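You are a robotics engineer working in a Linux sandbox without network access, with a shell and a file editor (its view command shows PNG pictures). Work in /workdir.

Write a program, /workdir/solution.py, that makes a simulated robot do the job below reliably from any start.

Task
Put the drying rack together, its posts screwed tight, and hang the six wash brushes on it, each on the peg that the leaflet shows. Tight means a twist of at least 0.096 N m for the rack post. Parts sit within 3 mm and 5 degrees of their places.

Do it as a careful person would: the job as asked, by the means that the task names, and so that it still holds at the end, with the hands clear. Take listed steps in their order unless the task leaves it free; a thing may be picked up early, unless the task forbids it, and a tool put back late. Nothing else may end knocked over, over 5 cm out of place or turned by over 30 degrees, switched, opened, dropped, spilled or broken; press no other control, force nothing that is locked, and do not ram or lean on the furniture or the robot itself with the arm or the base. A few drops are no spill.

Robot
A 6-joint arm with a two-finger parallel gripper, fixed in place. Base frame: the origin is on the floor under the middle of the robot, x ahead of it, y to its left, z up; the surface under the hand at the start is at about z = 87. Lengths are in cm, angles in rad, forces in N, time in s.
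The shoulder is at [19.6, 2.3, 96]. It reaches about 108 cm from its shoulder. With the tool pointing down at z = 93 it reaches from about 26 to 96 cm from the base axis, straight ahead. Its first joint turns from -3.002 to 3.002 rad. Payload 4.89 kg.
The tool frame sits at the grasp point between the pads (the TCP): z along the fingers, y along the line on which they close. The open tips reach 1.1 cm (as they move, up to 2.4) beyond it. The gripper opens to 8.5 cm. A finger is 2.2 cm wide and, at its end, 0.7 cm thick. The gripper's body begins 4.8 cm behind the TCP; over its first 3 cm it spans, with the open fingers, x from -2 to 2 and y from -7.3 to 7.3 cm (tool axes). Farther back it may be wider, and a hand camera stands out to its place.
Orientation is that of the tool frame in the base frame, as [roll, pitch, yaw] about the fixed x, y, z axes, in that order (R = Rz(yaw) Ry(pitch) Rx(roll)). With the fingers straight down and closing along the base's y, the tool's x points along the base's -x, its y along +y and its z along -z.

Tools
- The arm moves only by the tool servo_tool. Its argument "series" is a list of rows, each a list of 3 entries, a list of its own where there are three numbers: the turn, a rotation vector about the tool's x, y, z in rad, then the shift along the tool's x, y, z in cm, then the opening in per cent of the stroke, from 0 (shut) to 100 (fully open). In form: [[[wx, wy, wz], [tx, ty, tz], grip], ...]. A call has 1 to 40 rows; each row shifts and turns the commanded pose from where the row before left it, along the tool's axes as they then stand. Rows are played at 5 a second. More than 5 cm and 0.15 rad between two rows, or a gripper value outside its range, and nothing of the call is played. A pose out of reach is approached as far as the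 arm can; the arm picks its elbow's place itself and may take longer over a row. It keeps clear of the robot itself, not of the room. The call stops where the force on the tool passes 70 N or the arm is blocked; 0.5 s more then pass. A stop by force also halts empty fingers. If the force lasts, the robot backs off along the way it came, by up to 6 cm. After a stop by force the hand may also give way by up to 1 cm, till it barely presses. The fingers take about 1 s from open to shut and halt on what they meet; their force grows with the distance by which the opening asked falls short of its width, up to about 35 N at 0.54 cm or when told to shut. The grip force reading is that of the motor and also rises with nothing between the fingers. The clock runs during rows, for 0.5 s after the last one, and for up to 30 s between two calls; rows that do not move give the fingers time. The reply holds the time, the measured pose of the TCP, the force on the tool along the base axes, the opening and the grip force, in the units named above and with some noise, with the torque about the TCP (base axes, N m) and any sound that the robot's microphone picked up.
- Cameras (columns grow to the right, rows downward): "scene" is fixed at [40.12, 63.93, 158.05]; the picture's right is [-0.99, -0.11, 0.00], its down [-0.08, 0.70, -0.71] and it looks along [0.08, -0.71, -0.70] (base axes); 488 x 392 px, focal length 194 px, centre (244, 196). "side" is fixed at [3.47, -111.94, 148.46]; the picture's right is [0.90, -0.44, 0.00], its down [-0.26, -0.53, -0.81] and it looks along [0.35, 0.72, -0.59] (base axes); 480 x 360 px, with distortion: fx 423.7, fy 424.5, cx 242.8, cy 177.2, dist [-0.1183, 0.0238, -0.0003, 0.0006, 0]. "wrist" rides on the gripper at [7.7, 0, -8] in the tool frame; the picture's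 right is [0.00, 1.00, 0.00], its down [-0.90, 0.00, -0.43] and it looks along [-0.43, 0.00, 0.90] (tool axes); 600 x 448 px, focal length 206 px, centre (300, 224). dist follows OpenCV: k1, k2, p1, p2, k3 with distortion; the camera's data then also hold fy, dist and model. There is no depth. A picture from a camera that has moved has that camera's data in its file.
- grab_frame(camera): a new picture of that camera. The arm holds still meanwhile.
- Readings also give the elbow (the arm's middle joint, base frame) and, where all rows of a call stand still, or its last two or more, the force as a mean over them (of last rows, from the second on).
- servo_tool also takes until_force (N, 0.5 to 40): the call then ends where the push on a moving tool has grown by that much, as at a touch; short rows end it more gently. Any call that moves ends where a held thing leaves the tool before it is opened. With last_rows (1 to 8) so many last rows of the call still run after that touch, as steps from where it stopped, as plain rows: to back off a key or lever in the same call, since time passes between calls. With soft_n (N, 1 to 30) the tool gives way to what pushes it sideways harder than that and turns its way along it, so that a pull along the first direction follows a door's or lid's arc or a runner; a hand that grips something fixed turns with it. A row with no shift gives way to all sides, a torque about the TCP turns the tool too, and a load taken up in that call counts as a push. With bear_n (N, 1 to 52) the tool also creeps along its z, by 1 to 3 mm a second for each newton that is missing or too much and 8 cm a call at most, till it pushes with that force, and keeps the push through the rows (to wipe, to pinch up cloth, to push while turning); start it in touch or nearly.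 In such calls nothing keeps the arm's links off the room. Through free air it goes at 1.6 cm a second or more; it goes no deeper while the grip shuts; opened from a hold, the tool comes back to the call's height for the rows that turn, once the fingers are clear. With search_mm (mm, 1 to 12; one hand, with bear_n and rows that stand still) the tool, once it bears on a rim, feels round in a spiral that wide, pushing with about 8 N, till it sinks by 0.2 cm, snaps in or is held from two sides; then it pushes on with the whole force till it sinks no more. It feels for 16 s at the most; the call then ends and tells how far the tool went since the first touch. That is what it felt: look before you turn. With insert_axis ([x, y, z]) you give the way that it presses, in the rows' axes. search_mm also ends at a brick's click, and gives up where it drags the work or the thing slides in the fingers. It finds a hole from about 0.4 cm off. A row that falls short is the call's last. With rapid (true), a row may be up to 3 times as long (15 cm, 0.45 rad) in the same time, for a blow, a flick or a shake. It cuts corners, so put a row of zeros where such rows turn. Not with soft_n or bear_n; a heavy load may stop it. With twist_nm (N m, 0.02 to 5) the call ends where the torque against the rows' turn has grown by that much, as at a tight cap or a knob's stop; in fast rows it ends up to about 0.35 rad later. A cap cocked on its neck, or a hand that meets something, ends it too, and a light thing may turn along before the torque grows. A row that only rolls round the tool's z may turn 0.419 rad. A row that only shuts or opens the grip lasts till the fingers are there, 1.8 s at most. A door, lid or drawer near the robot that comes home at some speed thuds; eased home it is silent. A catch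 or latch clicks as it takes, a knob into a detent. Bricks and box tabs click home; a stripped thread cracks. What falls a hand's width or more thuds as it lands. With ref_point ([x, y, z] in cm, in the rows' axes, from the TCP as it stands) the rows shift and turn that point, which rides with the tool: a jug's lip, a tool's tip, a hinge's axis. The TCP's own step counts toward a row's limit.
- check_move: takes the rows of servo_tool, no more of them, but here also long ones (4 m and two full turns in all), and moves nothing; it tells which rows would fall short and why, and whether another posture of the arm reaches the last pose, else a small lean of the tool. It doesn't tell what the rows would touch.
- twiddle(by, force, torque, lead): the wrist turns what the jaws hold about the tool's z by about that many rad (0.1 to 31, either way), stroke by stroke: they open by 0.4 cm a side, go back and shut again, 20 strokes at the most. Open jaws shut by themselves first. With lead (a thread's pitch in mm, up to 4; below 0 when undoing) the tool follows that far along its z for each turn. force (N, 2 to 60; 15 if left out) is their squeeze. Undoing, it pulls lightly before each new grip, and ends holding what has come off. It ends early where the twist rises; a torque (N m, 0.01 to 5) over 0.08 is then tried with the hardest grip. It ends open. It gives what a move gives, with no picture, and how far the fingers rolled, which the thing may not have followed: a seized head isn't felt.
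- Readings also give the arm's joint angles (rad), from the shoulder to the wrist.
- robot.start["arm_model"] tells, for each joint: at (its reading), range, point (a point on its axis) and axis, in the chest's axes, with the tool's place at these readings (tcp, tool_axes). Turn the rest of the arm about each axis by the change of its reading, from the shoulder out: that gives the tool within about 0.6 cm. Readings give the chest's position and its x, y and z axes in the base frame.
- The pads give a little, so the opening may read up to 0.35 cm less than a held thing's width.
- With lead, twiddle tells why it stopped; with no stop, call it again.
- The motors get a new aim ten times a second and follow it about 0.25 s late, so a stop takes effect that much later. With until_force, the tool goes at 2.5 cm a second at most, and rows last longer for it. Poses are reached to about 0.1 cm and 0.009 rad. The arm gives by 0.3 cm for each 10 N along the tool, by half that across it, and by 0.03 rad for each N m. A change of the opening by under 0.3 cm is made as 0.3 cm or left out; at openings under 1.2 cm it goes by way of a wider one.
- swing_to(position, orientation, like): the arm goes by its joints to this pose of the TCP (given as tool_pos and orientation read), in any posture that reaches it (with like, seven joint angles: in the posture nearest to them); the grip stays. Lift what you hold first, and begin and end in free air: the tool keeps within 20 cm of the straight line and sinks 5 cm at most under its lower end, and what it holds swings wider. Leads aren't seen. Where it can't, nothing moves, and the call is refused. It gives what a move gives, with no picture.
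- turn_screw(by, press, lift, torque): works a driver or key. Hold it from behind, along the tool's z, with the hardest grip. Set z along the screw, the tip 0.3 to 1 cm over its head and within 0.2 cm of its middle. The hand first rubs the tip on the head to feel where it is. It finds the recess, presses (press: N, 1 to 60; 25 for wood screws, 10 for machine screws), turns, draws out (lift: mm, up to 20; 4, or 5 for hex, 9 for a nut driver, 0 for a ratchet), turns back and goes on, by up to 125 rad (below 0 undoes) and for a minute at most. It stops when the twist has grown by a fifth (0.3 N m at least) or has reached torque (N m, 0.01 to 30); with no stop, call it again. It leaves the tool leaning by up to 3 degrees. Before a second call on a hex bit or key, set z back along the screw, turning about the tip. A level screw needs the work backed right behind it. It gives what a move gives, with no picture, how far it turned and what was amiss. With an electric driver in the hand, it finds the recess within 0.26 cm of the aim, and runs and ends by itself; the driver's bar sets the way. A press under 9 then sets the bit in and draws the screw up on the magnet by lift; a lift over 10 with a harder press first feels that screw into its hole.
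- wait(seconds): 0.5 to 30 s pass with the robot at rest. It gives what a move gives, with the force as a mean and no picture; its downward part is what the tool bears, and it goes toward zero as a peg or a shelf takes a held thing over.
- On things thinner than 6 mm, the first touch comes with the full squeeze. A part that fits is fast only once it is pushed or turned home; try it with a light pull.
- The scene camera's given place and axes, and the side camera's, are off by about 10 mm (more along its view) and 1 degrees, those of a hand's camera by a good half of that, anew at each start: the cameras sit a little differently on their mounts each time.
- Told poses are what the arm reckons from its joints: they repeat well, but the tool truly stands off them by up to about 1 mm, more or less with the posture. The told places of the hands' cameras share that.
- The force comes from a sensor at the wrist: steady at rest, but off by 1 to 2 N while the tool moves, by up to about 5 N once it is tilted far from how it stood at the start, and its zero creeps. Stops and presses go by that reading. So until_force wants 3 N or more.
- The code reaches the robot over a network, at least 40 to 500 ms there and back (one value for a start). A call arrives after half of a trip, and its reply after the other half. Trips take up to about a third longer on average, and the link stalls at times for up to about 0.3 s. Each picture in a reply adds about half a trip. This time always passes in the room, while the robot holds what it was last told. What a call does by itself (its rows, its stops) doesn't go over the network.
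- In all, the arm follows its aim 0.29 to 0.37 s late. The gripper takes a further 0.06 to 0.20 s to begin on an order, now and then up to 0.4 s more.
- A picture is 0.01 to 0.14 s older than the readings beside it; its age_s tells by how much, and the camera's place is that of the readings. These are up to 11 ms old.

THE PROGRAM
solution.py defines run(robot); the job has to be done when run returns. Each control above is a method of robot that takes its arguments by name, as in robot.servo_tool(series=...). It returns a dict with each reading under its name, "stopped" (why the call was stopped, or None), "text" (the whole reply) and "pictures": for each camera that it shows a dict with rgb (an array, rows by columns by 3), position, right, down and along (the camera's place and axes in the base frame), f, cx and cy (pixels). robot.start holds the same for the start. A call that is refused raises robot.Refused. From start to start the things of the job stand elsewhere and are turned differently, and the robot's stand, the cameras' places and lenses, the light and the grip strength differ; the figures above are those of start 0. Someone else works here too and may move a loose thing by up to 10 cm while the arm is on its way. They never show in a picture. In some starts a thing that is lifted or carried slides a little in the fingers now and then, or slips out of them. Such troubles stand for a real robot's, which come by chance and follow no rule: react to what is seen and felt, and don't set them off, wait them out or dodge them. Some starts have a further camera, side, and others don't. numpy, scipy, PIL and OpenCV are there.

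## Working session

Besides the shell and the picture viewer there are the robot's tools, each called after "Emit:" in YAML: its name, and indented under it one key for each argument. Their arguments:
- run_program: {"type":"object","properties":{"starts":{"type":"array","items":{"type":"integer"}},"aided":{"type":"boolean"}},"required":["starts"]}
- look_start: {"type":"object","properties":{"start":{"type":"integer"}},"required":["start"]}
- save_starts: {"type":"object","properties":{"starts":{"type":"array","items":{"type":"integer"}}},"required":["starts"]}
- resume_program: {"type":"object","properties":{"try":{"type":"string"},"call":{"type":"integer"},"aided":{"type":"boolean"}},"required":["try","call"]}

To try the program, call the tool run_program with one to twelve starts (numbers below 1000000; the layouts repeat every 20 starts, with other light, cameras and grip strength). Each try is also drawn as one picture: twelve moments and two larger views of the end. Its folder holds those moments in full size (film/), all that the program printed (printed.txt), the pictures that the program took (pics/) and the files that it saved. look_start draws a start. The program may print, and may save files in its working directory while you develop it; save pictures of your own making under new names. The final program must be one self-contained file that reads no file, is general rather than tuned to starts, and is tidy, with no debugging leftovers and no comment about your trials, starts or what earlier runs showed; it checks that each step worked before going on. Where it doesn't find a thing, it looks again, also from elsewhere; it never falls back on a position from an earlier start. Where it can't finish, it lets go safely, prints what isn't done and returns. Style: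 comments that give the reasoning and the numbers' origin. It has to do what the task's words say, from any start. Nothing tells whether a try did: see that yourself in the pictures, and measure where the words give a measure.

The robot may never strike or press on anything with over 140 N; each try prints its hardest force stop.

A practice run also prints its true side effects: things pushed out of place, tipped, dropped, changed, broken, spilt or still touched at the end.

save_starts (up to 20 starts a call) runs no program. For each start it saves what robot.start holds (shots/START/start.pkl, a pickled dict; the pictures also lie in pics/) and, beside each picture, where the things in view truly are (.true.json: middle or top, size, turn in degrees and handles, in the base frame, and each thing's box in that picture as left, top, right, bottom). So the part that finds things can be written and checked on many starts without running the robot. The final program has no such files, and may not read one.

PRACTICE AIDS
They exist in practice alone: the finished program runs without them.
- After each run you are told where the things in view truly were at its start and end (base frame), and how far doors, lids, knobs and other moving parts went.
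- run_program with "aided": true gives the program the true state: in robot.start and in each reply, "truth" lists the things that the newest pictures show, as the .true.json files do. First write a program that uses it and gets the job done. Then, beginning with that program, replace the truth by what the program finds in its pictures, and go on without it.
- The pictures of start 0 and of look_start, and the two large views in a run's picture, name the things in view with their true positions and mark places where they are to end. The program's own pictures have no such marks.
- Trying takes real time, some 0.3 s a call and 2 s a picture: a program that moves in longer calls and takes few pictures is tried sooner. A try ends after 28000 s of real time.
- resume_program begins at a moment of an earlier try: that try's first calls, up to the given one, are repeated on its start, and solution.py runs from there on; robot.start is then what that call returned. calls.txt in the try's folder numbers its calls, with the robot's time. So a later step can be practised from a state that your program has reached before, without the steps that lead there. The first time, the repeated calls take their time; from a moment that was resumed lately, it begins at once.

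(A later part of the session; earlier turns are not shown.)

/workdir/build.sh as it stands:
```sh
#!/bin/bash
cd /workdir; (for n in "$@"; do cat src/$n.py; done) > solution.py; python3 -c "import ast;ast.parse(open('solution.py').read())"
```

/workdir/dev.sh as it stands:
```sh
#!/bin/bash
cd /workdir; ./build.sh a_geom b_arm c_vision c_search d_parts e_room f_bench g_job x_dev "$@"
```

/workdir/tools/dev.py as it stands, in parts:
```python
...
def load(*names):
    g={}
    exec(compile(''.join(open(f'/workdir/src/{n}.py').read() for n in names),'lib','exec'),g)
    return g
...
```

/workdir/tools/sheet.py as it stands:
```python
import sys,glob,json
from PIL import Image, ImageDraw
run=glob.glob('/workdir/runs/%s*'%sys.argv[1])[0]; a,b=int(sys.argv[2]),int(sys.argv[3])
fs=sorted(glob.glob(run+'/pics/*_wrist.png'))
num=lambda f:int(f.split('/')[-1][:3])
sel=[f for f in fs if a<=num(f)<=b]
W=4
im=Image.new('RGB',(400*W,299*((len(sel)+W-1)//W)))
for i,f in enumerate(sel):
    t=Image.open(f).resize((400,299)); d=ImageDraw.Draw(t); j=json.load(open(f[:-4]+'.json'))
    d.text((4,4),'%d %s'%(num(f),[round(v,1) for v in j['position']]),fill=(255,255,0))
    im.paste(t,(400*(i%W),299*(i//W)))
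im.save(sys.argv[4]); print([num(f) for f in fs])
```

View /workdir/my/b399.png

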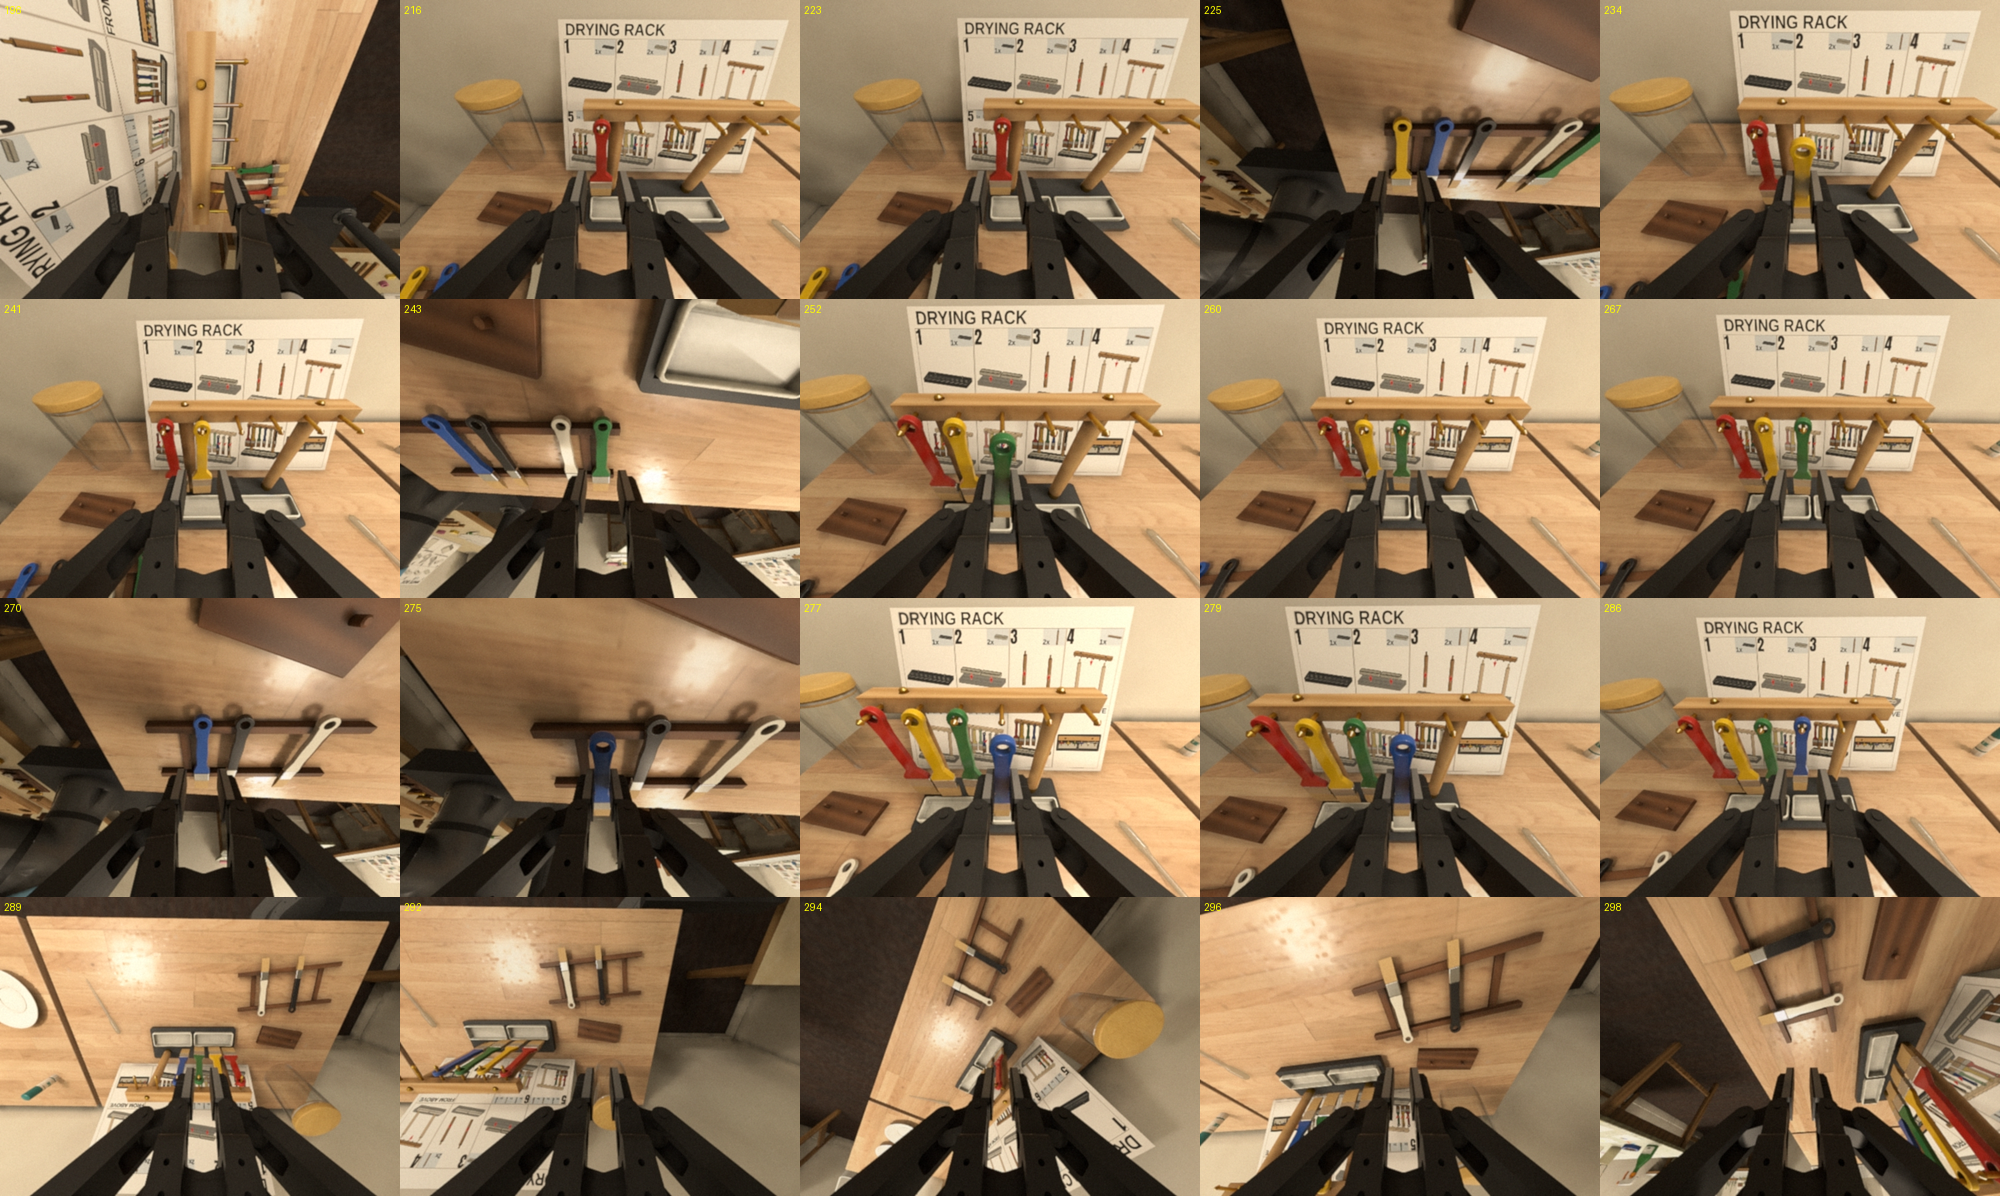

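```bash
cd /workdir && python3 - <<'E'
from PIL import Image, ImageDraw
import json
ns=[241,260,267,286,319,340,344,346,348,350,352,216]
W=6
im=Image.new('RGB',(W*300,2*340))
for i,n in enumerate(ns):
    t=Image.open('runs/063_start399/pics/%03d_wrist.png'%n).crop((225,130,375,300)).resize((300,340),Image.LANCZOS)
    ImageDraw.Draw(t).text((4,4),str(n),fill=(0,0,255)); im.paste(t,(300*(i%W),340*(i//W)))
im.save('my/c399.png')
for n in (260,267,286,289,298,301,306,308,311,348):
    j=json.load(open('runs/063_start399/pics/%03d_wrist.json'%n)); print(n,[round(v,2) for v in j['position']],[round(v,2) for v in j['along']])
E
```

```text
260 [37.57, -56.95, 114.55] [0.7, 0.01, -0.71]
267 [37.76, -56.82, 114.38] [0.7, 0.01, -0.71]
286 [37.7, -60.8, 114.56] [0.7, 0.01, -0.71]
289 [32.81, -56.55, 126.39] [0.43, 0.01, -0.9]
298 [36.56, -31.93, 108.86] [-0.12, -0.63, -0.77]
301 [48.15, -38.52, 99.9] [-0.7, -0.13, -0.7]
306 [46.57, -39.0, 97.29] [-0.7, -0.13, -0.7]
308 [38.66, -64.43, 113.0] [0.71, 0.01, -0.71]
311 [39.85, -64.36, 113.03] [0.7, 0.0, -0.71]
348 [37.45, -57.0, 114.25] [0.71, 0.01, -0.7]
```

View /workdir/my/c399.png

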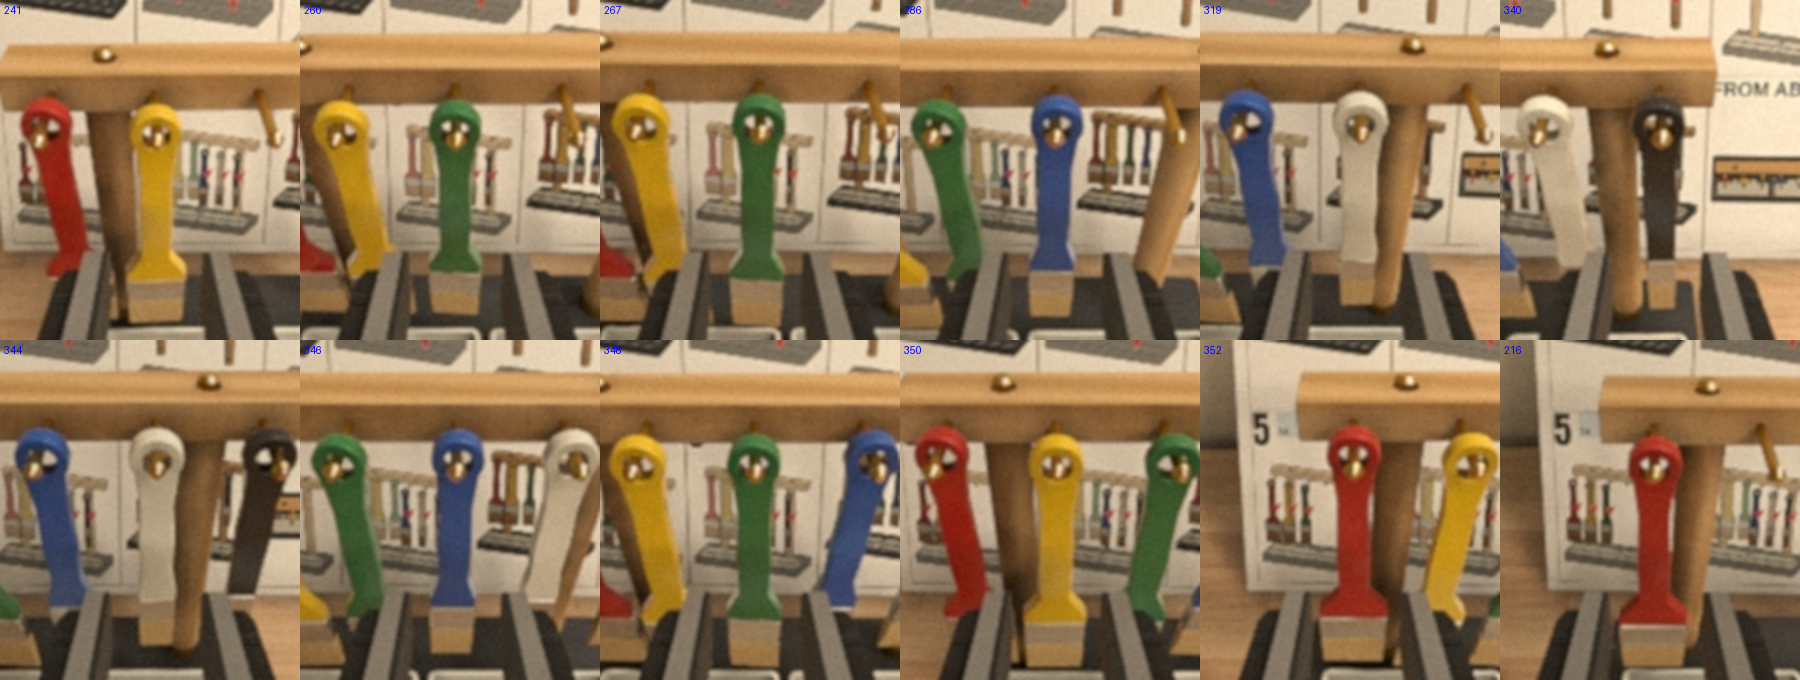

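```bash
cd /workdir && ./dev.sh && md5sum solution.py
```

```text
64cdcd99b7919e0dccba2127cb463cbd  solution.py
```

Emit:
run_program:
  starts: [399]
  aided: true

```text
start 399: the program ran to its end; ended at 869 s after 333 calls; force stops 0; side effects: none; picture: runs/064_start399/film.png
truly, at the start (base frame, cm): drying rack base middle [50.1, -58.6, 88.6], turned 91.0 degrees; drip dish middle [37.6, -54.5, 87.8], turned -62.0 degrees; drip dish middle [36.0, -68.5, 87.8], turned -63.0 degrees; peg rail middle [26.5, -64.5, 87.8], turned -92.0 degrees; red wash brush middle [33.2, -36.8, 88.5], turned -84.0 degrees; yellow wash brush middle [32.1, -24.5, 88.5], turned -84.0 degrees; green wash brush middle [34.5, -44.9, 88.5], turned -84.0 degrees; blue wash brush middle [32.9, -28.5, 88.5], turned -84.0 degrees; white wash brush middle [34.5, -40.7, 88.5], turned -84.0 degrees; black wash brush middle [33.8, -32.6, 88.5], turned -84.0 degrees; rack post middle [48.3, -29.8, 97.6], turned -99.0 degrees; rack post middle [47.3, -36.1, 97.6], turned -99.0 degrees; brush rest middle [34.2, -34.6, 87.6], turned -84.0 degrees
truly, at the end (base frame, cm): drying rack base middle [49.7, -58.5, 88.6], turned -89.0 degrees; drip dish middle [48.0, -52.7, 89.1], turned 91.0 degrees; drip dish middle [48.1, -64.3, 89.1], turned -89.0 degrees; peg rail middle [50.6, -58.5, 106.6], turned -89.0 degrees; red wash brush middle [49.4, -49.0, 99.6], turned -89.0 degrees; yellow wash brush middle [49.1, -52.8, 99.8], turned -89.0 degrees; green wash brush middle [49.2, -56.6, 100.0], turned -89.0 degrees; blue wash brush middle [49.3, -60.4, 100.2], turned -89.0 degrees; white wash brush middle [49.5, -64.2, 100.4], turned -89.0 degrees; black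 wash brush middle [49.3, -67.9, 100.6], turned -89.0 degrees; rack post middle [52.1, -50.8, 98.4], turned 90.0 degrees; rack post middle [52.3, -66.0, 98.4], turned 90.0 degrees; drying rack leaflet middle [67.2, -61.5, 100.3], turned -90.0 degrees; lid middle [62.0, -29.0, 103.7], turned 180.0 degrees; brush rest middle [34.2, -34.6, 87.6], turned -84.0 degrees; post holder middle [47.8, -32.9, 88.1], turned -99.0 degrees
truly, parts that move: art cupboard drawer slides from 0 (shut) to 445 (open) mm: 0 at the start, 0 to 0 on the way, 0 at the end
step [ 0.02   0.076  0.022  0.027 -0.01   0.002] mid [ 49.365 -64.138 100.54 ]
      fit black brush v[102] s0.64 l0.49 n162 step [-0.223 -0.129 -0.393  0.012  0.025 -0.017] mid [ 49.611 -68.04  100.498]
      fit black brush v[103] s0.61 l0.31 n240 step [-0.043 -0.298 -0.139  0.006  0.004 -0.002] mid [ 49.475 -68.289 100.676]
The rack is built, and the brushes hang on it.
                                                                                                                                                                                                                                                                                                                                                                                                                                                                                                                                                                                                                                                                                                                                                                                                                                                                                                                                                                                                                                                                                                                                                                                                                                                                                                                                                                                                                                                                                                                        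                                                                                                                                                                                                                                                                                                                                                                                                                                                    
#44 turn the base: there is no room to lay the base down
#46 turn the base: there is no room to lay the base down
#48 turn the base: there is no room to lay the base down
#85 left dish: the dish is not where it was
cpu 101
```

```bash
cd /workdir && cp my/final_061.py solution.py; awk '/== turn the base/{p=1} /== left dish/{p=0} p' runs/064_start399/printed.txt | awk '/fit base/{c++; if(c>1 && c!=10) next} !/fit base/{c=0} {print}' | cut -c1-150 | head -62; grep -A14 "== survey" runs/064_start399/printed.txt | grep -c spot; grep "spot white" runs/064_start399/printed.txt | cut -c1-200
```

```text
== turn the base #30 cpu 27
    #31 servo t89 2  [44.56, -40.94, 118.49] F [-0.1, 0.7, 1.1] w 2.45  
    #32 servo t92 12  [50.98, -58.56, 94.89] F [-0.8, 0.1, 1.3] w 2.45  
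    #33 view 13
      fit base v[13] s0.63 l0.89 n471 step [-0.046  0.02   0.    -0.     0.    -0.   ] mid [ 50.064 -58.63   88.649]
    #34 servo t93 3  [51.01, -58.59, 93.88] F [0.7, 0.4, 1.3] w 2.45  
    #35 servo t96 8 {'until_force': 6.0} [51.04, -58.6, 90.92] F [-0.3, 1.0, 1.5] w 2.45  
    #36 servo t98 2  [51.04, -58.6, 90.92] F [-0.4, 1.1, 1.5] w 0.48  
    #37 servo t99 4  [51.02, -58.59, 93.59] F [-0.1, 0.7, -9.5] w 0.48  
    #38 view 14
      fit base v[14] s0.84 l0.87 n413 step [-0.033  0.029  0.061 -0.003  0.    -0.   ] mid [ 50.018 -58.643  91.376]
      fit base v[14] s0.84 l0.87 n413 step [-0.034  0.028  0.061 -0.004  0.    -0.001] mid [ 50.019 -58.644  91.376]
    #39 servo t103 9  [43.56, -58.57, 93.49] F [0.8, -0.1, -9.2] w 0.48  
    #40 view 15
      fit base v[15] s0.82 l0.83 n413 step [ 0.012 -0.002 -0.002 -0.002  0.001 -0.001] mid [ 42.538 -58.611  91.282]
      fit base v[15] s0.82 l0.83 n413 step [ 0.012 -0.002 -0.002 -0.002  0.001 -0.001] mid [ 42.538 -58.611  91.282]
    #41 servo t107 15  [43.14, -59.48, 93.56] F [0.4, 0.4, -6.2] w 0.48  
    #42 view 16
      fit base v[16] s0.38 l0.80 n409 step [ 0.015 -0.155  0.017  0.001 -0.     0.004] mid [ 42.665 -58.742  91.374]
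      fit base v[16] s0.79 l0.80 n259 step [-0.003 -0.277 -0.492 -0.138  0.003 -0.001] mid [ 42.6   -58.661  90.85 ]
    #43 servo t112 15  [42.26, -59.36, 94.56] F [-0.8, 1.6, -6.1] w 0.53  
    #44 view 17
      fit base v[17] s0.34 l0.66 n415 step [-0.005 -0.041 -0.041 -0.005  0.002  0.006] mid [ 42.525 -58.654  91.357]
      fit base v[17] s0.41 l0.62 n377 step [-0.074 -0.055 -1.875 -0.21   0.007  0.003] mid [ 42.619 -58.336  89.49 ]
turn the base: there is no room to lay the base down
    #45 servo t120 2  [42.22, -59.32, 94.49] F [0.0, -1.3, -4.3] w 0.48  
    #46 view 18
      fit base v[18] s0.34 l0.70 n416 step [ 0.006 -0.006 -0.02   0.001 -0.     0.01 ] mid [ 42.506 -58.628  91.301]
      fit base v[18] s0.36 l0.68 n448 step [-0.012  0.559 -0.554  0.177  0.003  0.016] mid [ 42.635 -58.375  90.741]
turn the base: there is no room to lay the base down
    #47 servo t129 2  [42.21, -59.32, 94.42] F [-0.8, -0.9, -3.8] w 0.48  
    #48 view 19
      fit base v[19] s0.35 l0.68 n416 step [-0.016  0.005 -0.01   0.005  0.004  0.003] mid [ 42.481 -58.617  91.241]
      fit base v[19] s0.41 l0.69 n353 step [-0.04  -0.497 -1.483 -0.183  0.018  0.017] mid [ 42.373 -58.796  89.742]
turn the base: there is no room to lay the base down
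    #49 servo t134 16 {'until_force': 4.0} [42.28, -59.3, 93.24] F [0.1, 0.4, 0.6] w 0.0 stopped in row 5: the force on the tool changed by as much as
    #50 servo t135 2  [42.25, -59.32, 93.05] F [0.2, 0.8, 1.0] w 2.47  
    #51 servo t137 6  [42.17, -59.34, 97.07] F [-0.3, -0.1, -0.3] w 2.47  
    #52 servo t141 17  [41.69, -58.12, 112.49] F [0.6, 1.0, 0.6] w 2.47  
    #53 view 20
    #54 servo t145 15  [43.02, -57.82, 112.5] F [0.5, 0.6, 0.8] w 2.47  
    #55 view 21
      fit base v[20, 21] s0.80 l0.96 n885 step [-0.374  0.003  0.044  0.098  0.103  0.047] mid [ 42.311 -58.639  90.097]
    #56 servo t150 15  [42.6, -58.51, 104.22] F [-0.4, 0.6, 1.6] w 2.47  
    #57 view 22
    #58 servo t154 15  [42.46, -59.08, 104.25] F [0.5, 0.8, 1.0] w 2.47  
    #59 view 23
      fit base v[20, 21, 22, 23] s0.76 l0.95 n1758 step [-0.014 -0.025 -0.042  0.    -0.002  0.001] mid [ 42.282 -58.648  90.055]
      fit post v[20, 21] s0.79 l0.76 n142 step [-0.077 -0.045 -0.    -0.    -0.    -0.001] mid [ 48.33  -29.793  97.649]
      fit post v[20, 21] s0.56 l0.72 n259 step [-0.063 -0.028 -0.     0.     0.     0.   ] mid [ 47.357 -36.155  97.649]
      fit holder v[20, 21] s0.60 l0.72 n90 step [-0.026 -0.06   0.     0.    -0.    -0.016] mid [ 47.918 -32.922  88.199]
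      fit dish v[20, 21] s0.57 l0.93 n510 step [ 0.357  0.276  0.    -0.    -0.    -0.003] mid [ 35.853 -68.292  87.899]
      fit dish v[20, 21] s0.49 l0.00 n37 step [ 0.189  0.11  -0.    -0.    -0.    -0.   ] mid [ 37.68  -54.299  87.899]
      fit rail v[20, 21] s0.63 l0.88 n866 step [ 0.053 -0.014 -0.    -0.    -0.     0.001] mid [ 26.459 -64.506  87.849]
      fit red brush v[20, 21] s0.58 l0.90 n219 step [-0.01  -0.037  0.    -0.    -0.    -0.006] mid [ 33.315 -36.698  88.599]
      fit yellow brush v[20, 21] s0.74 l0.95 n188 step [ 0.044  0.044 -0.     0.     0.     0.007] mid [ 32.199 -24.417  88.599]
      fit green brush v[20, 21] s0.75 l0.96 n349 step [-0.025  0.021 -0.    -0.     0.    -0.003] mid [ 34.565 -44.798  88.599]
      fit blue brush v[20, 21] s0.74 l0.96 n230 step [ 0.048  0.05  -0.     0.     0.     0.002] mid [ 33.046 -28.407  88.599]
      fit white brush v[20, 21] s0.69 l0.99 n302 step [-0.044  0.222  0.    -0.    -0.     0.011] mid [ 34.562 -40.657  88.599]
      fit black brush v[20, 21] s0.63 l0.86 n227 step [ 0.006 -0.03   0.     0.    -0.     0.002] mid [ 33.848 -32.561  88.599]
    #60 servo t166 26  [42.09, -60.33, 96.11] F [-0.1, 0.8, 1.1] w 2.47  
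    #61 view 24
8
      spot white brush cpu 2.1 [[ 40.4 -40.2  88.6] s0.53 l0.93 n490] [[ 33.  -41.1  88.6] s0.37 l0.87 n486] [[ 32.8 -64.8  88.6] s0.52 l0.00 n448]
```

```bash
cd /workdir && md5sum solution.py my/final_061.py
```

```text
2f8166a01ed3793459358a4f4d96618b  solution.py
2f8166a01ed3793459358a4f4d96618b  my/final_061.py
```

Emit:
run_program:
  starts: [385,391,396,419,405,411,416,439,387,390]

```text
start 385: the program ran to its end; ended at 755 s after 294 calls; force stops 0; side effects: none; picture: runs/065_start385/film.png
truly, at the start (base frame, cm): drying rack base middle [43.4, -64.3, 88.6], turned 80.0 degrees; drip dish middle [31.4, -56.3, 87.8], turned -100.0 degrees; drip dish middle [31.0, -71.3, 87.8], turned -89.0 degrees; peg rail middle [22.2, -60.9, 87.8], turned 100.0 degrees; red wash brush middle [27.8, -36.9, 88.5], turned -81.0 degrees; yellow wash brush middle [26.1, -24.7, 88.5], turned -81.0 degrees; green wash brush middle [29.4, -45.0, 88.5], turned -81.0 degrees; blue wash brush middle [27.1, -28.7, 88.5], turned -81.0 degrees; white wash brush middle [29.2, -40.8, 88.5], turned -81.0 degrees; black wash brush middle [28.1, -32.7, 88.5], turned -81.0 degrees; rack post middle [42.8, -28.8, 97.6], turned -96.0 degrees; rack post middle [42.2, -35.2, 97.6], turned -96.0 degrees; brush rest middle [28.6, -34.7, 87.6], turned -81.0 degrees; post holder middle [42.5, -32.0, 88.1], turned -96.0 degrees; lid middle [57.0, -29.0, 103.7], turned -180.0 degrees; glass storage jar middle [57.0, -29.0, 95.2], turned -180.0 degrees
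truly, at the end (base frame, cm): drying rack base middle [43.0, -64.2, 88.6], turned -100.0 degrees; drip dish middle [42.3, -58.3, 89.1], turned -100.0 degrees; drip dish middle [40.3, -69.6, 89.1], turned -100.0 degrees; peg rail middle [43.9, -64.4, 106.6], turned -100.0 degrees; red wash brush middle [44.2, -54.8, 99.6], turned -100.0 degrees; yellow wash brush middle [43.6, -58.5, 99.8], turned -99.0 degrees; green wash brush middle [42.9, -62.3, 100.0], turned -101.0 degrees; blue wash brush middle [42.2, -66.0, 100.2], turned -100.0 degrees; white wash brush middle [41.6, -69.8, 100.4], turned -100.0 degrees; black wash brush middle [40.9, -73.5, 100.6], turned -100.0 degrees; rack post middle [46.7, -57.2, 98.4], turned 76.0 degrees; rack post middle [44.1, -72.1, 98.4], turned 83.0 degrees; drying rack leaflet middle [62.3, -61.5, 100.3], turned -90.0 degrees; dropper middle [35.0, -83.0, 87.7], turned -160.0 degrees; brush rest middle [28.6, -34.7, 87.6], turned -81.0 degrees; lid middle [57.0, -29.0, 103.7], turned -180.0 degrees
truly, parts that move: art cupboard drawer slides from 0 (shut) to 445 (open) mm: 0 at the start, 0 to 0 on the way, 0 at the end
The rack is built, and the brushes hang on it.

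start 391: the program ran to its end; ended at 724 s after 278 calls; force stops 0; side effects: none; picture: runs/065_start391/film.png
truly, at the start (base frame, cm): drying rack base middle [78.8, -24.4, 88.6], turned 97.0 degrees; drip dish middle [67.7, -20.5, 87.8], turned -87.0 degrees; drip dish middle [67.6, -36.3, 87.8], turned -90.0 degrees; peg rail middle [57.9, -25.9, 87.8], turned -100.0 degrees; red wash brush middle [60.5, 0.9, 88.5], turned -84.0 degrees; yellow wash brush middle [59.5, 13.2, 88.5], turned -84.0 degrees; green wash brush middle [61.7, -7.2, 88.5], turned -84.0 degrees; blue wash brush middle [60.3, 9.1, 88.5], turned -84.0 degrees; white wash brush middle [61.7, -3.1, 88.5], turned -84.0 degrees; black wash brush middle [61.1, 5.1, 88.5], turned -84.0 degrees; rack post middle [76.3, 3.3, 97.6], turned -94.0 degrees; rack post middle [75.9, -3.1, 97.6], turned -94.0 degrees; brush rest middle [61.5, 3.1, 87.6], turned -84.0 degrees; post holder middle [76.1, 0.1, 88.1], turned -94.0 degrees
truly, at the end (base frame, cm): drying rack base middle [78.4, -24.4, 88.6], turned -83.0 degrees; drip dish middle [76.0, -18.8, 89.1], turned -83.0 degrees; drip dish middle [77.4, -30.4, 89.1], turned -83.0 degrees; peg rail middle [79.3, -24.3, 106.6], turned -83.0 degrees; red wash brush middle [76.8, -15.0, 99.6], turned -83.0 degrees; yellow wash brush middle [77.4, -18.8, 99.9], turned -83.0 degrees; green wash brush middle [77.7, -22.5, 100.0], turned -82.0 degrees; blue wash brush middle [78.2, -26.3, 100.2], turned -83.0 degrees; white wash brush middle [78.7, -30.1, 100.4], turned -83.0 degrees; black wash brush middle [79.1, -33.8, 100.6], turned -83.0 degrees; rack post middle [79.9, -16.5, 98.4], turned 97.0 degrees; rack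 post middle [81.8, -31.6, 98.4], turned 98.0 degrees; drying rack leaflet middle [97.3, -26.5, 100.3], turned -90.0 degrees; post holder middle [76.1, 0.1, 88.1], turned -94.0 degrees; lid middle [92.0, 6.0, 103.7], turned -180.0 degrees; dropper middle [70.0, -48.0, 87.7], turned -160.0 degrees
truly, parts that move: art cupboard drawer slides from 0 (shut) to 445 (open) mm: 0 at the start, 0 to 0 on the way, 0 at the end
The rack is built, and the brushes hang on it.

start 396: the program ran to its end; ended at 832 s after 307 calls; force stops 0; side effects: none; picture: runs/065_start396/film.png
truly, at the start (base frame, cm): drying rack base middle [58.7, -69.8, 88.6], turned 98.0 degrees; drip dish middle [47.3, -56.9, 87.8], turned -102.0 degrees; drip dish middle [47.6, -73.2, 87.8], turned -80.0 degrees; peg rail middle [37.6, -69.2, 87.8], turned -81.0 degrees; red wash brush middle [41.1, -38.8, 88.5], turned -94.0 degrees; yellow wash brush middle [42.1, -26.6, 88.5], turned -94.0 degrees; green wash brush middle [40.9, -47.0, 88.5], turned -94.0 degrees; blue wash brush middle [42.2, -30.7, 88.5], turned -94.0 degrees; white wash brush middle [41.6, -43.0, 88.5], turned -94.0 degrees; black wash brush middle [42.4, -34.8, 88.5], turned -94.0 degrees; rack post middle [56.1, -41.7, 97.6], turned -95.0 degrees; rack post middle [55.6, -48.1, 97.6], turned -95.0 degrees; brush rest middle [42.4, -36.8, 87.6], turned -94.0 degrees; post holder middle [55.9, -44.9, 88.1], turned -95.0 degrees; lid middle [72.0, -34.0, 103.7], turned 180.0 degrees
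truly, at the end (base frame, cm): drying rack base middle [47.4, -62.5, 88.6], turned -82.0 degrees; drip dish middle [44.9, -57.0, 89.1], turned -82.0 degrees; drip dish middle [46.4, -68.4, 89.1], turned -82.0 degrees; peg rail middle [48.3, -62.4, 106.6], turned -82.0 degrees; red wash brush middle [45.7, -53.2, 99.6], turned -83.0 degrees; yellow wash brush middle [46.0, -56.9, 99.8], turned -83.0 degrees; green wash brush middle [46.7, -60.6, 100.1], turned -82.0 degrees; blue wash brush middle [47.4, -64.4, 100.2], turned -82.0 degrees; white wash brush middle [47.8, -68.2, 100.4], turned -82.0 degrees; black wash brush middle [48.2, -71.9, 100.6], turned -82.0 degrees; rack post middle [48.8, -54.6, 98.4], turned 101.0 degrees; rack post middle [50.9, -69.7, 98.4], turned 98.0 degrees; post holder middle [55.9, -44.9, 88.1], turned -95.0 degrees; brush rest middle [42.4, -36.8, 87.6], turned -94.0 degrees; dropper middle [50.0, -88.0, 87.7], turned -160.0 degrees; drying rack leaflet middle [77.0, -66.9, 100.3], turned -90.0 degrees
truly, parts that move: art cupboard drawer slides from 0 (shut) to 445 (open) mm: 0 at the start, 0 to 0 on the way, 0 at the end
The rack is built, and the brushes hang on it.

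start 419: the program ran to its end; ended at 771 s after 288 calls; force stops 0; side effects: none; picture: runs/065_start419/film.png
truly, at the start (base frame, cm): drying rack base middle [50.1, -58.6, 88.6], turned 91.0 degrees; drip dish middle [37.6, -54.5, 87.8], turned -62.0 degrees; drip dish middle [36.0, -68.5, 87.8], turned -63.0 degrees; peg rail middle [26.5, -64.5, 87.8], turned -92.0 degrees; red wash brush middle [33.2, -36.8, 88.5], turned -84.0 degrees; yellow wash brush middle [32.1, -24.5, 88.5], turned -84.0 degrees; green wash brush middle [34.5, -44.9, 88.5], turned -84.0 degrees; blue wash brush middle [32.9, -28.5, 88.5], turned -84.0 degrees; white wash brush middle [34.5, -40.7, 88.5], turned -84.0 degrees; black wash brush middle [33.8, -32.6, 88.5], turned -84.0 degrees; rack post middle [48.3, -29.8, 97.6], turned -99.0 degrees; rack post middle [47.3, -36.1, 97.6], turned -99.0 degrees; lid middle [62.0, -29.0, 103.7], turned 180.0 degrees; glass storage jar middle [62.0, -29.0, 95.2], turned 180.0 degrees; post holder middle [47.8, -32.9, 88.1], turned -99.0 degrees; brush rest middle [34.2, -34.6, 87.6], turned -84.0 degrees
truly, at the end (base frame, cm): drying rack base middle [49.6, -58.6, 88.6], turned -90.0 degrees; drip dish middle [47.8, -52.8, 89.1], turned -90.0 degrees; drip dish middle [47.9, -64.3, 89.1], turned -89.0 degrees; peg rail middle [50.5, -58.5, 106.6], turned -90.0 degrees; red wash brush middle [49.1, -49.1, 99.6], turned -90.0 degrees; yellow wash brush middle [48.9, -52.8, 99.8], turned -89.0 degrees; green wash brush middle [49.0, -56.7, 100.0], turned -90.0 degrees; blue wash brush middle [49.0, -60.4, 100.2], turned -89.0 degrees; white wash brush middle [49.2, -64.2, 100.4], turned -90.0 degrees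; black wash brush middle [49.1, -68.0, 100.6], turned -90.0 degrees; rack post middle [52.0, -50.9, 98.4], turned 89.0 degrees; rack post middle [52.1, -66.1, 98.4], turned 84.0 degrees; drying rack leaflet middle [67.2, -61.5, 100.3], turned -90.0 degrees; brush rest middle [34.2, -34.6, 87.6], turned -84.0 degrees; lid middle [62.0, -29.0, 103.7], turned 180.0 degrees; post holder middle [47.8, -33.0, 88.1], turned -99.0 degrees
truly, parts that move: art cupboard drawer slides from 0 (shut) to 445 (open) mm: 0 at the start, 0 to 0 on the way, 0 at the end
The rack is built, and the brushes hang on it.

start 405: the program ran to its end; ended at 963 s after 331 calls; force stops 0; side effects: none; picture: runs/065_start405/film.png
truly, at the start (base frame, cm): drying rack base middle [43.4, -64.3, 88.6], turned 80.0 degrees; drip dish middle [31.3, -56.3, 87.8], turned -100.0 degrees; drip dish middle [31.0, -71.4, 87.8], turned -89.0 degrees; peg rail middle [22.2, -60.9, 87.8], turned 100.0 degrees; red wash brush middle [27.7, -36.9, 88.5], turned -81.0 degrees; yellow wash brush middle [26.1, -24.7, 88.5], turned -81.0 degrees; green wash brush middle [29.4, -45.0, 88.5], turned -81.0 degrees; blue wash brush middle [27.1, -28.7, 88.5], turned -81.0 degrees; white wash brush middle [29.1, -40.9, 88.5], turned -81.0 degrees; black wash brush middle [28.1, -32.7, 88.5], turned -81.0 degrees; rack post middle [42.8, -28.8, 97.6], turned -96.0 degrees; rack post middle [42.2, -35.2, 97.6], turned -96.0 degrees
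truly, at the end (base frame, cm): drying rack base middle [42.8, -64.2, 88.6], turned -100.0 degrees; drip dish middle [42.1, -58.2, 89.1], turned -100.0 degrees; drip dish middle [40.2, -69.6, 89.1], turned -100.0 degrees; peg rail middle [43.7, -64.3, 106.6], turned -100.0 degrees; red wash brush middle [44.0, -54.7, 99.6], turned -99.0 degrees; yellow wash brush middle [43.4, -58.5, 99.8], turned -100.0 degrees; green wash brush middle [42.7, -62.2, 100.0], turned -100.0 degrees; blue wash brush middle [42.1, -66.0, 100.2], turned -100.0 degrees; white wash brush middle [41.4, -69.7, 100.4], turned -101.0 degrees; black wash brush middle [40.6, -73.4, 100.6], turned -100.0 degrees; rack post middle [46.6, -57.1, 98.4], turned 82.0 degrees; rack post middle [44.0, -72.1, 98.4], turned 83.0 degrees; drying rack leaflet middle [62.2, -61.5, 100.3], turned -90.0 degrees; dropper middle [35.0, -83.0, 87.7], turned -160.0 degrees; brush rest middle [28.6, -34.7, 87.6], turned -81.0 degrees; lid middle [57.0, -29.0, 103.7], turned 180.0 degrees
truly, parts that move: art cupboard drawer slides from 0 (shut) to 445 (open) mm: 0 at the start, 0 to 0 on the way, 0 at the end
white brush: the fingers shut to 0.0 cm on the white brush
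The rack is built, and the brushes hang on it.

start 411: the program ran to its end; ended at 25 s after 13 calls; force stops 0; side effects: none; picture: runs/065_start411/film.png
truly, at the start (base frame, cm): drying rack base middle [78.8, -24.4, 88.6], turned 97.0 degrees; drip dish middle [67.7, -20.5, 87.8], turned -87.0 degrees; drip dish middle [67.6, -36.3, 87.8], turned -90.0 degrees; peg rail middle [57.9, -25.9, 87.8], turned -100.0 degrees; red wash brush middle [60.5, 0.9, 88.5], turned -84.0 degrees; yellow wash brush middle [59.5, 13.2, 88.5], turned -84.0 degrees; green wash brush middle [61.7, -7.2, 88.5], turned -84.0 degrees; blue wash brush middle [60.3, 9.1, 88.5], turned -84.0 degrees; white wash brush middle [61.7, -3.1, 88.5], turned -84.0 degrees; black wash brush middle [61.1, 5.1, 88.5], turned -84.0 degrees; rack post middle [76.3, 3.3, 97.6], turned -94.0 degrees; rack post middle [75.9, -3.1, 97.6], turned -94.0 degrees; brush rest middle [61.5, 3.1, 87.6], turned -84.0 degrees
truly, at the end (base frame, cm): drying rack base middle [78.8, -24.4, 88.6], turned 97.0 degrees; drip dish middle [67.7, -20.5, 87.8], turned -87.0 degrees; drip dish middle [67.6, -36.3, 87.8], turned -90.0 degrees; peg rail middle [57.9, -25.9, 87.8], turned -100.0 degrees; red wash brush middle [60.5, 0.9, 88.5], turned -84.0 degrees; yellow wash brush middle [59.5, 13.2, 88.5], turned -84.0 degrees; green wash brush middle [61.7, -7.2, 88.5], turned -84.0 degrees; blue wash brush middle [60.3, 9.1, 88.5], turned -84.0 degrees; white wash brush middle [61.7, -3.1, 88.5], turned -84.0 degrees; black wash brush middle [61.1, 5.1, 88.5], turned -84.0 degrees; rack post middle [76.3, 3.3, 97.6], turned -94.0 degrees; rack post middle [75.9, -3.1, 97.6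], turned -94.0 degrees
find the desk: only 0 views of the base agree
find the desk: the rack's base is nowhere to be seen
find the desk: the rack's base is nowhere to be seen
find the desk: the rack's base is nowhere to be seen
find the desk: the rack's base is nowhere to be seen
find the desk: the rack's base is nowhere to be seen
find the desk: the rack's base is nowhere to be seen
find the desk: the rack's base is nowhere to be seen
find the desk: the rack's base is nowhere to be seen
find the desk: the rack's base is nowhere to be seen
Not in place: dish, dish, post, post, rail, red brush, yellow brush, green brush, blue brush, white brush, black brush.

start 416: the program ran to its end; ended at 911 s after 353 calls; force stops 0; side effects: none; picture: runs/065_start416/film.png
truly, at the start (base frame, cm): drying rack base middle [58.7, -69.8, 88.6], turned 98.0 degrees; drip dish middle [47.4, -56.9, 87.8], turned -102.0 degrees; drip dish middle [47.6, -73.2, 87.8], turned -80.0 degrees; peg rail middle [37.7, -69.2, 87.8], turned -81.0 degrees; red wash brush middle [41.1, -38.8, 88.5], turned -94.0 degrees; yellow wash brush middle [42.1, -26.5, 88.5], turned -94.0 degrees; green wash brush middle [41.0, -47.0, 88.5], turned -94.0 degrees; blue wash brush middle [42.2, -30.7, 88.5], turned -94.0 degrees; white wash brush middle [41.6, -42.9, 88.5], turned -94.0 degrees; black wash brush middle [42.4, -34.8, 88.5], turned -94.0 degrees; rack post middle [56.2, -41.7, 97.6], turned -95.0 degrees; rack post middle [55.6, -48.1, 97.6], turned -95.0 degrees; brush rest middle [42.4, -36.8, 87.6], turned -94.0 degrees; post holder middle [55.9, -44.9, 88.1], turned -95.0 degrees
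truly, at the end (base frame, cm): drying rack base middle [47.4, -62.3, 88.6], turned -83.0 degrees; drip dish middle [45.0, -56.8, 89.1], turned -83.0 degrees; drip dish middle [46.4, -68.2, 89.1], turned -83.0 degrees; peg rail middle [48.3, -62.2, 106.6], turned -83.0 degrees; red wash brush middle [45.8, -52.9, 99.6], turned -84.0 degrees; yellow wash brush middle [46.2, -56.7, 99.8], turned -83.0 degrees; green wash brush middle [46.5, -60.5, 100.0], turned -83.0 degrees; blue wash brush middle [47.3, -64.2, 100.2], turned -83.0 degrees; white wash brush middle [47.9, -68.0, 100.4], turned -83.0 degrees; black wash brush middle [48.0, -71.8, 100.6], turned -83.0 degrees; rack post middle [49.0, -54.5, 98.4], turned 94.0 degrees; rack post middle [50.9, -69.5, 98.4], turned 92.0 degrees; post holder middle [55.9, -44.9, 88.1], turned -95.0 degrees; brush rest middle [42.4, -36.8, 87.6], turned -94.0 degrees; dropper middle [50.0, -88.0, 87.7], turned -160.0 degrees; drying rack leaflet middle [77.0, -66.9, 100.3], turned -90.0 degrees
truly, parts that move: art cupboard drawer slides from 0 (shut) to 445 (open) mm: 0 at the start, 0 to 0 on the way, 0 at the end
The rack is built, and the brushes hang on it.

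start 439: the program ran to its end; ended at 815 s after 298 calls; force stops 0; side effects: none; picture: runs/065_start439/film.png
truly, at the start (base frame, cm): drying rack base middle [50.1, -58.6, 88.6], turned 91.0 degrees; drip dish middle [37.7, -54.5, 87.8], turned -62.0 degrees; drip dish middle [36.0, -68.5, 87.8], turned -63.0 degrees; peg rail middle [26.5, -64.5, 87.8], turned -92.0 degrees; red wash brush middle [33.2, -36.7, 88.5], turned -84.0 degrees; yellow wash brush middle [32.1, -24.5, 88.5], turned -84.0 degrees; green wash brush middle [34.6, -44.8, 88.5], turned -84.0 degrees; blue wash brush middle [32.9, -28.5, 88.5], turned -84.0 degrees; white wash brush middle [34.5, -40.7, 88.5], turned -84.0 degrees; black wash brush middle [33.8, -32.6, 88.5], turned -84.0 degrees; rack post middle [48.3, -29.7, 97.6], turned -99.0 degrees; rack post middle [47.4, -36.1, 97.6], turned -99.0 degrees; brush rest middle [34.2, -34.6, 87.6], turned -84.0 degrees
truly, at the end (base frame, cm): drying rack base middle [49.6, -58.5, 88.6], turned -89.0 degrees; drip dish middle [47.8, -52.8, 89.1], turned -89.0 degrees; drip dish middle [48.0, -64.3, 89.1], turned -89.0 degrees; peg rail middle [50.5, -58.5, 106.6], turned -89.0 degrees; red wash brush middle [49.0, -49.0, 99.6], turned -89.0 degrees; yellow wash brush middle [49.1, -52.7, 99.8], turned -89.0 degrees; green wash brush middle [49.1, -56.6, 100.0], turned -89.0 degrees; blue wash brush middle [49.2, -60.4, 100.2], turned -89.0 degrees; white wash brush middle [49.4, -64.1, 100.4], turned -89.0 degrees; black wash brush middle [49.4, -67.9, 100.6], turned -89.0 degrees; rack post middle [51.9, -50.9, 98.4], turned 90.0 degrees; rack post middle [52.2, -66.1, 98.4], turned 87.0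 degrees; drying rack leaflet middle [67.3, -61.5, 100.3], turned -90.0 degrees; lid middle [62.0, -29.0, 103.7], turned -180.0 degrees; brush rest middle [34.2, -34.6, 87.6], turned -84.0 degrees; post holder middle [47.8, -32.9, 88.1], turned -99.0 degrees
truly, parts that move: art cupboard drawer slides from 0 (shut) to 445 (open) mm: 0 at the start, 0 to 0 on the way, 0 at the end
left post: the post stopped 1.3 cm over its seat
The rack is built, and the brushes hang on it.

start 387: the program ran to its end; ended at 26 s after 17 calls; force stops 0; side effects: none; picture: runs/065_start387/film.png
truly, at the start (base frame, cm): drying rack base middle [49.3, -67.3, 88.6], turned -91.0 degrees; drip dish middle [36.3, -58.5, 87.8], turned -92.0 degrees; drip dish middle [38.9, -76.2, 87.8], turned -79.0 degrees; peg rail middle [28.8, -64.6, 87.8], turned -88.0 degrees; red wash brush middle [36.6, -39.0, 88.5], turned -87.0 degrees; yellow wash brush middle [36.3, -26.7, 88.5], turned -87.0 degrees; green wash brush middle [37.4, -47.2, 88.5], turned -87.0 degrees; blue wash brush middle [36.9, -30.8, 88.5], turned -87.0 degrees; white wash brush middle [37.6, -43.1, 88.5], turned -87.0 degrees; black wash brush middle [37.4, -34.9, 88.5], turned -87.0 degrees; rack post middle [50.9, -34.5, 97.6], turned -83.0 degrees; rack post middle [51.7, -40.9, 97.6], turned -83.0 degrees; lid middle [62.0, -34.0, 103.7], turned 180.0 degrees; glass storage jar middle [62.0, -34.0, 95.2], turned 180.0 degrees; post holder middle [51.3, -37.7, 88.1], turned -83.0 degrees; brush rest middle [37.7, -36.9, 87.6], turned -87.0 degrees
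truly, at the end (base frame, cm): drying rack base middle [49.3, -67.3, 88.6], turned -91.0 degrees; drip dish middle [36.3, -58.5, 87.8], turned -92.0 degrees; drip dish middle [38.9, -76.2, 87.8], turned -79.0 degrees; peg rail middle [28.8, -64.6, 87.8], turned -88.0 degrees; red wash brush middle [36.6, -39.0, 88.5], turned -87.0 degrees; yellow wash brush middle [36.3, -26.7, 88.5], turned -87.0 degrees; green wash brush middle [37.4, -47.2, 88.5], turned -87.0 degrees; blue wash brush middle [36.9, -30.8, 88.5], turned -87.0 degrees; white wash brush middle [37.6, -43.1, 88.5], turned -87.0 degrees; black wash brush middle [37.4, -34.9, 88.5], turned -87.0 degrees; rack post middle [50.9, -34.5, 97.6], turned -83.0 degrees; rack post middle [51.7, -40.9, 97.6], turned -83.0 degrees
find the desk: only 0 views of the base agree
find the desk: the rack's base is nowhere to be seen
find the desk: the rack's base is nowhere to be seen
find the desk: the rack's base is nowhere to be seen
find the desk: the rack's base is nowhere to be seen
find the desk: the rack's base is nowhere to be seen
find the desk: the rack's base is nowhere to be seen
find the desk: the rack's base is nowhere to be seen
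find the desk: the rack's base is nowhere to be seen
find the desk: the rack's base is nowhere to be seen
Not in place: dish, dish, post, post, rail, red brush, yellow brush, green brush, blue brush, white brush, black brush.

start 390: the program ran to its end; ended at 693 s after 253 calls; force stops 0; side effects: none; picture: runs/065_start390/film.png
truly, at the start (base frame, cm): drying rack base middle [78.5, -29.7, 88.6], turned -92.0 degrees; drip dish middle [65.8, -17.3, 87.8], turned -89.0 degrees; drip dish middle [66.3, -36.5, 87.8], turned 86.0 degrees; peg rail middle [58.0, -29.9, 87.8], turned -85.0 degrees; red wash brush middle [63.0, 1.4, 88.5], turned -88.0 degrees; yellow wash brush middle [62.8, 13.7, 88.5], turned -88.0 degrees; green wash brush middle [63.7, -6.8, 88.5], turned -88.0 degrees; blue wash brush middle [63.4, 9.6, 88.5], turned -88.0 degrees; white wash brush middle [64.0, -2.7, 88.5], turned -88.0 degrees; black wash brush middle [63.9, 5.5, 88.5], turned -88.0 degrees; rack post middle [80.2, 5.5, 97.6], turned -122.0 degrees; rack post middle [76.9, 0.1, 97.6], turned -122.0 degrees; brush rest middle [64.2, 3.5, 87.6], turned -88.0 degrees; post holder middle [78.5, 2.8, 88.1], turned -122.0 degrees; lid middle [92.0, 6.0, 103.7], turned -180.0 degrees; glass storage jar middle [92.0, 6.0, 95.2], turned -180.0 degrees
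truly, at the end (base frame, cm): drying rack base middle [78.5, -29.7, 88.6], turned -92.0 degrees; drip dish middle [77.0, -23.8, 89.1], turned -92.0 degrees; drip dish middle [76.6, -35.4, 89.1], turned 88.0 degrees; peg rail middle [79.4, -29.7, 106.6], turned -92.0 degrees; red wash brush middle [78.4, -20.1, 99.6], turned -92.0 degrees; yellow wash brush middle [78.4, -23.9, 99.8], turned -92.0 degrees; green wash brush middle [78.2, -27.7, 100.0], turned -92.0 degrees; blue wash brush middle [78.2, -31.5, 100.2], turned -92.0 degrees; white wash brush middle [78.0, -35.2, 100.4], turned -92.0 degrees; black wash brush middle [77.5, -39.1, 100.6], turned -92.0 degrees; rack post middle [81.3, -22.2, 98.4], turned 56.0 degrees; rack post middle [80.7, -37.4, 98.4], turned 56.0 degrees; drying rack leaflet middle [96.0, -24.3, 100.3], turned -88.0 degrees; dropper middle [70.0, -48.0, 87.7], turned -160.0 degrees; lid middle [92.0, 6.0, 103.7], turned -180.0 degrees; post holder middle [78.5, 2.8, 88.1], turned -122.0 degrees
truly, parts that move: art cupboard drawer slides from 0 (shut) to 445 (open) mm: 0 at the start, 0 to 0 on the way, 0 at the end
The rack is built, and the brushes hang on it.
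```

```bash
cd /workdir && for r in 065_start411 065_start387; do cat runs/$r/calls.txt | tr '\n' ';'; echo; done; python3 tools/sheet.py 065_start411 0 99 my/s411.png; python3 tools/sheet.py 065_start387 0 99 my/s387.png; python3 - <<'E'
from PIL import Image
a,b=Image.open('/workdir/my/s411.png'),Image.open('/workdir/my/s387.png')
im=Image.new('RGB',(1600,a.height+b.height)); im.paste(a,(0,0)); im.paste(b,(0,a.height)); im.save('/workdir/my/s_both.png'); print(im.size)
E
```

```text
1 2.3 s servo_tool;2 2.4 s grab_frame;3 5.6 s servo_tool;4 5.7 s grab_frame;5 8.6 s servo_tool;6 10.7 s servo_tool;7 12.6 s servo_tool;8 14.6 s servo_tool;9 16.5 s servo_tool;10 18.5 s servo_tool;11 20.4 s servo_tool;12 22.4 s servo_tool;13 24.5 s servo_tool;
1 1.7 s servo_tool;2 1.8 s grab_frame;3 5.4 s servo_tool;4 5.5 s grab_frame;5 10.5 s servo_tool;6 10.6 s grab_frame;7 13.5 s servo_tool;8 13.5 s grab_frame;9 16.2 s servo_tool;10 18.1 s servo_tool;11 20.0 s servo_tool;12 21.7 s servo_tool;13 22.6 s servo_tool;14 23.5 s servo_tool;15 24.4 s servo_tool;16 25.3 s servo_tool;17 26.2 s servo_tool;
[0, 2, 5]
[0, 2, 5, 8, 10]
(1600, 897)
```

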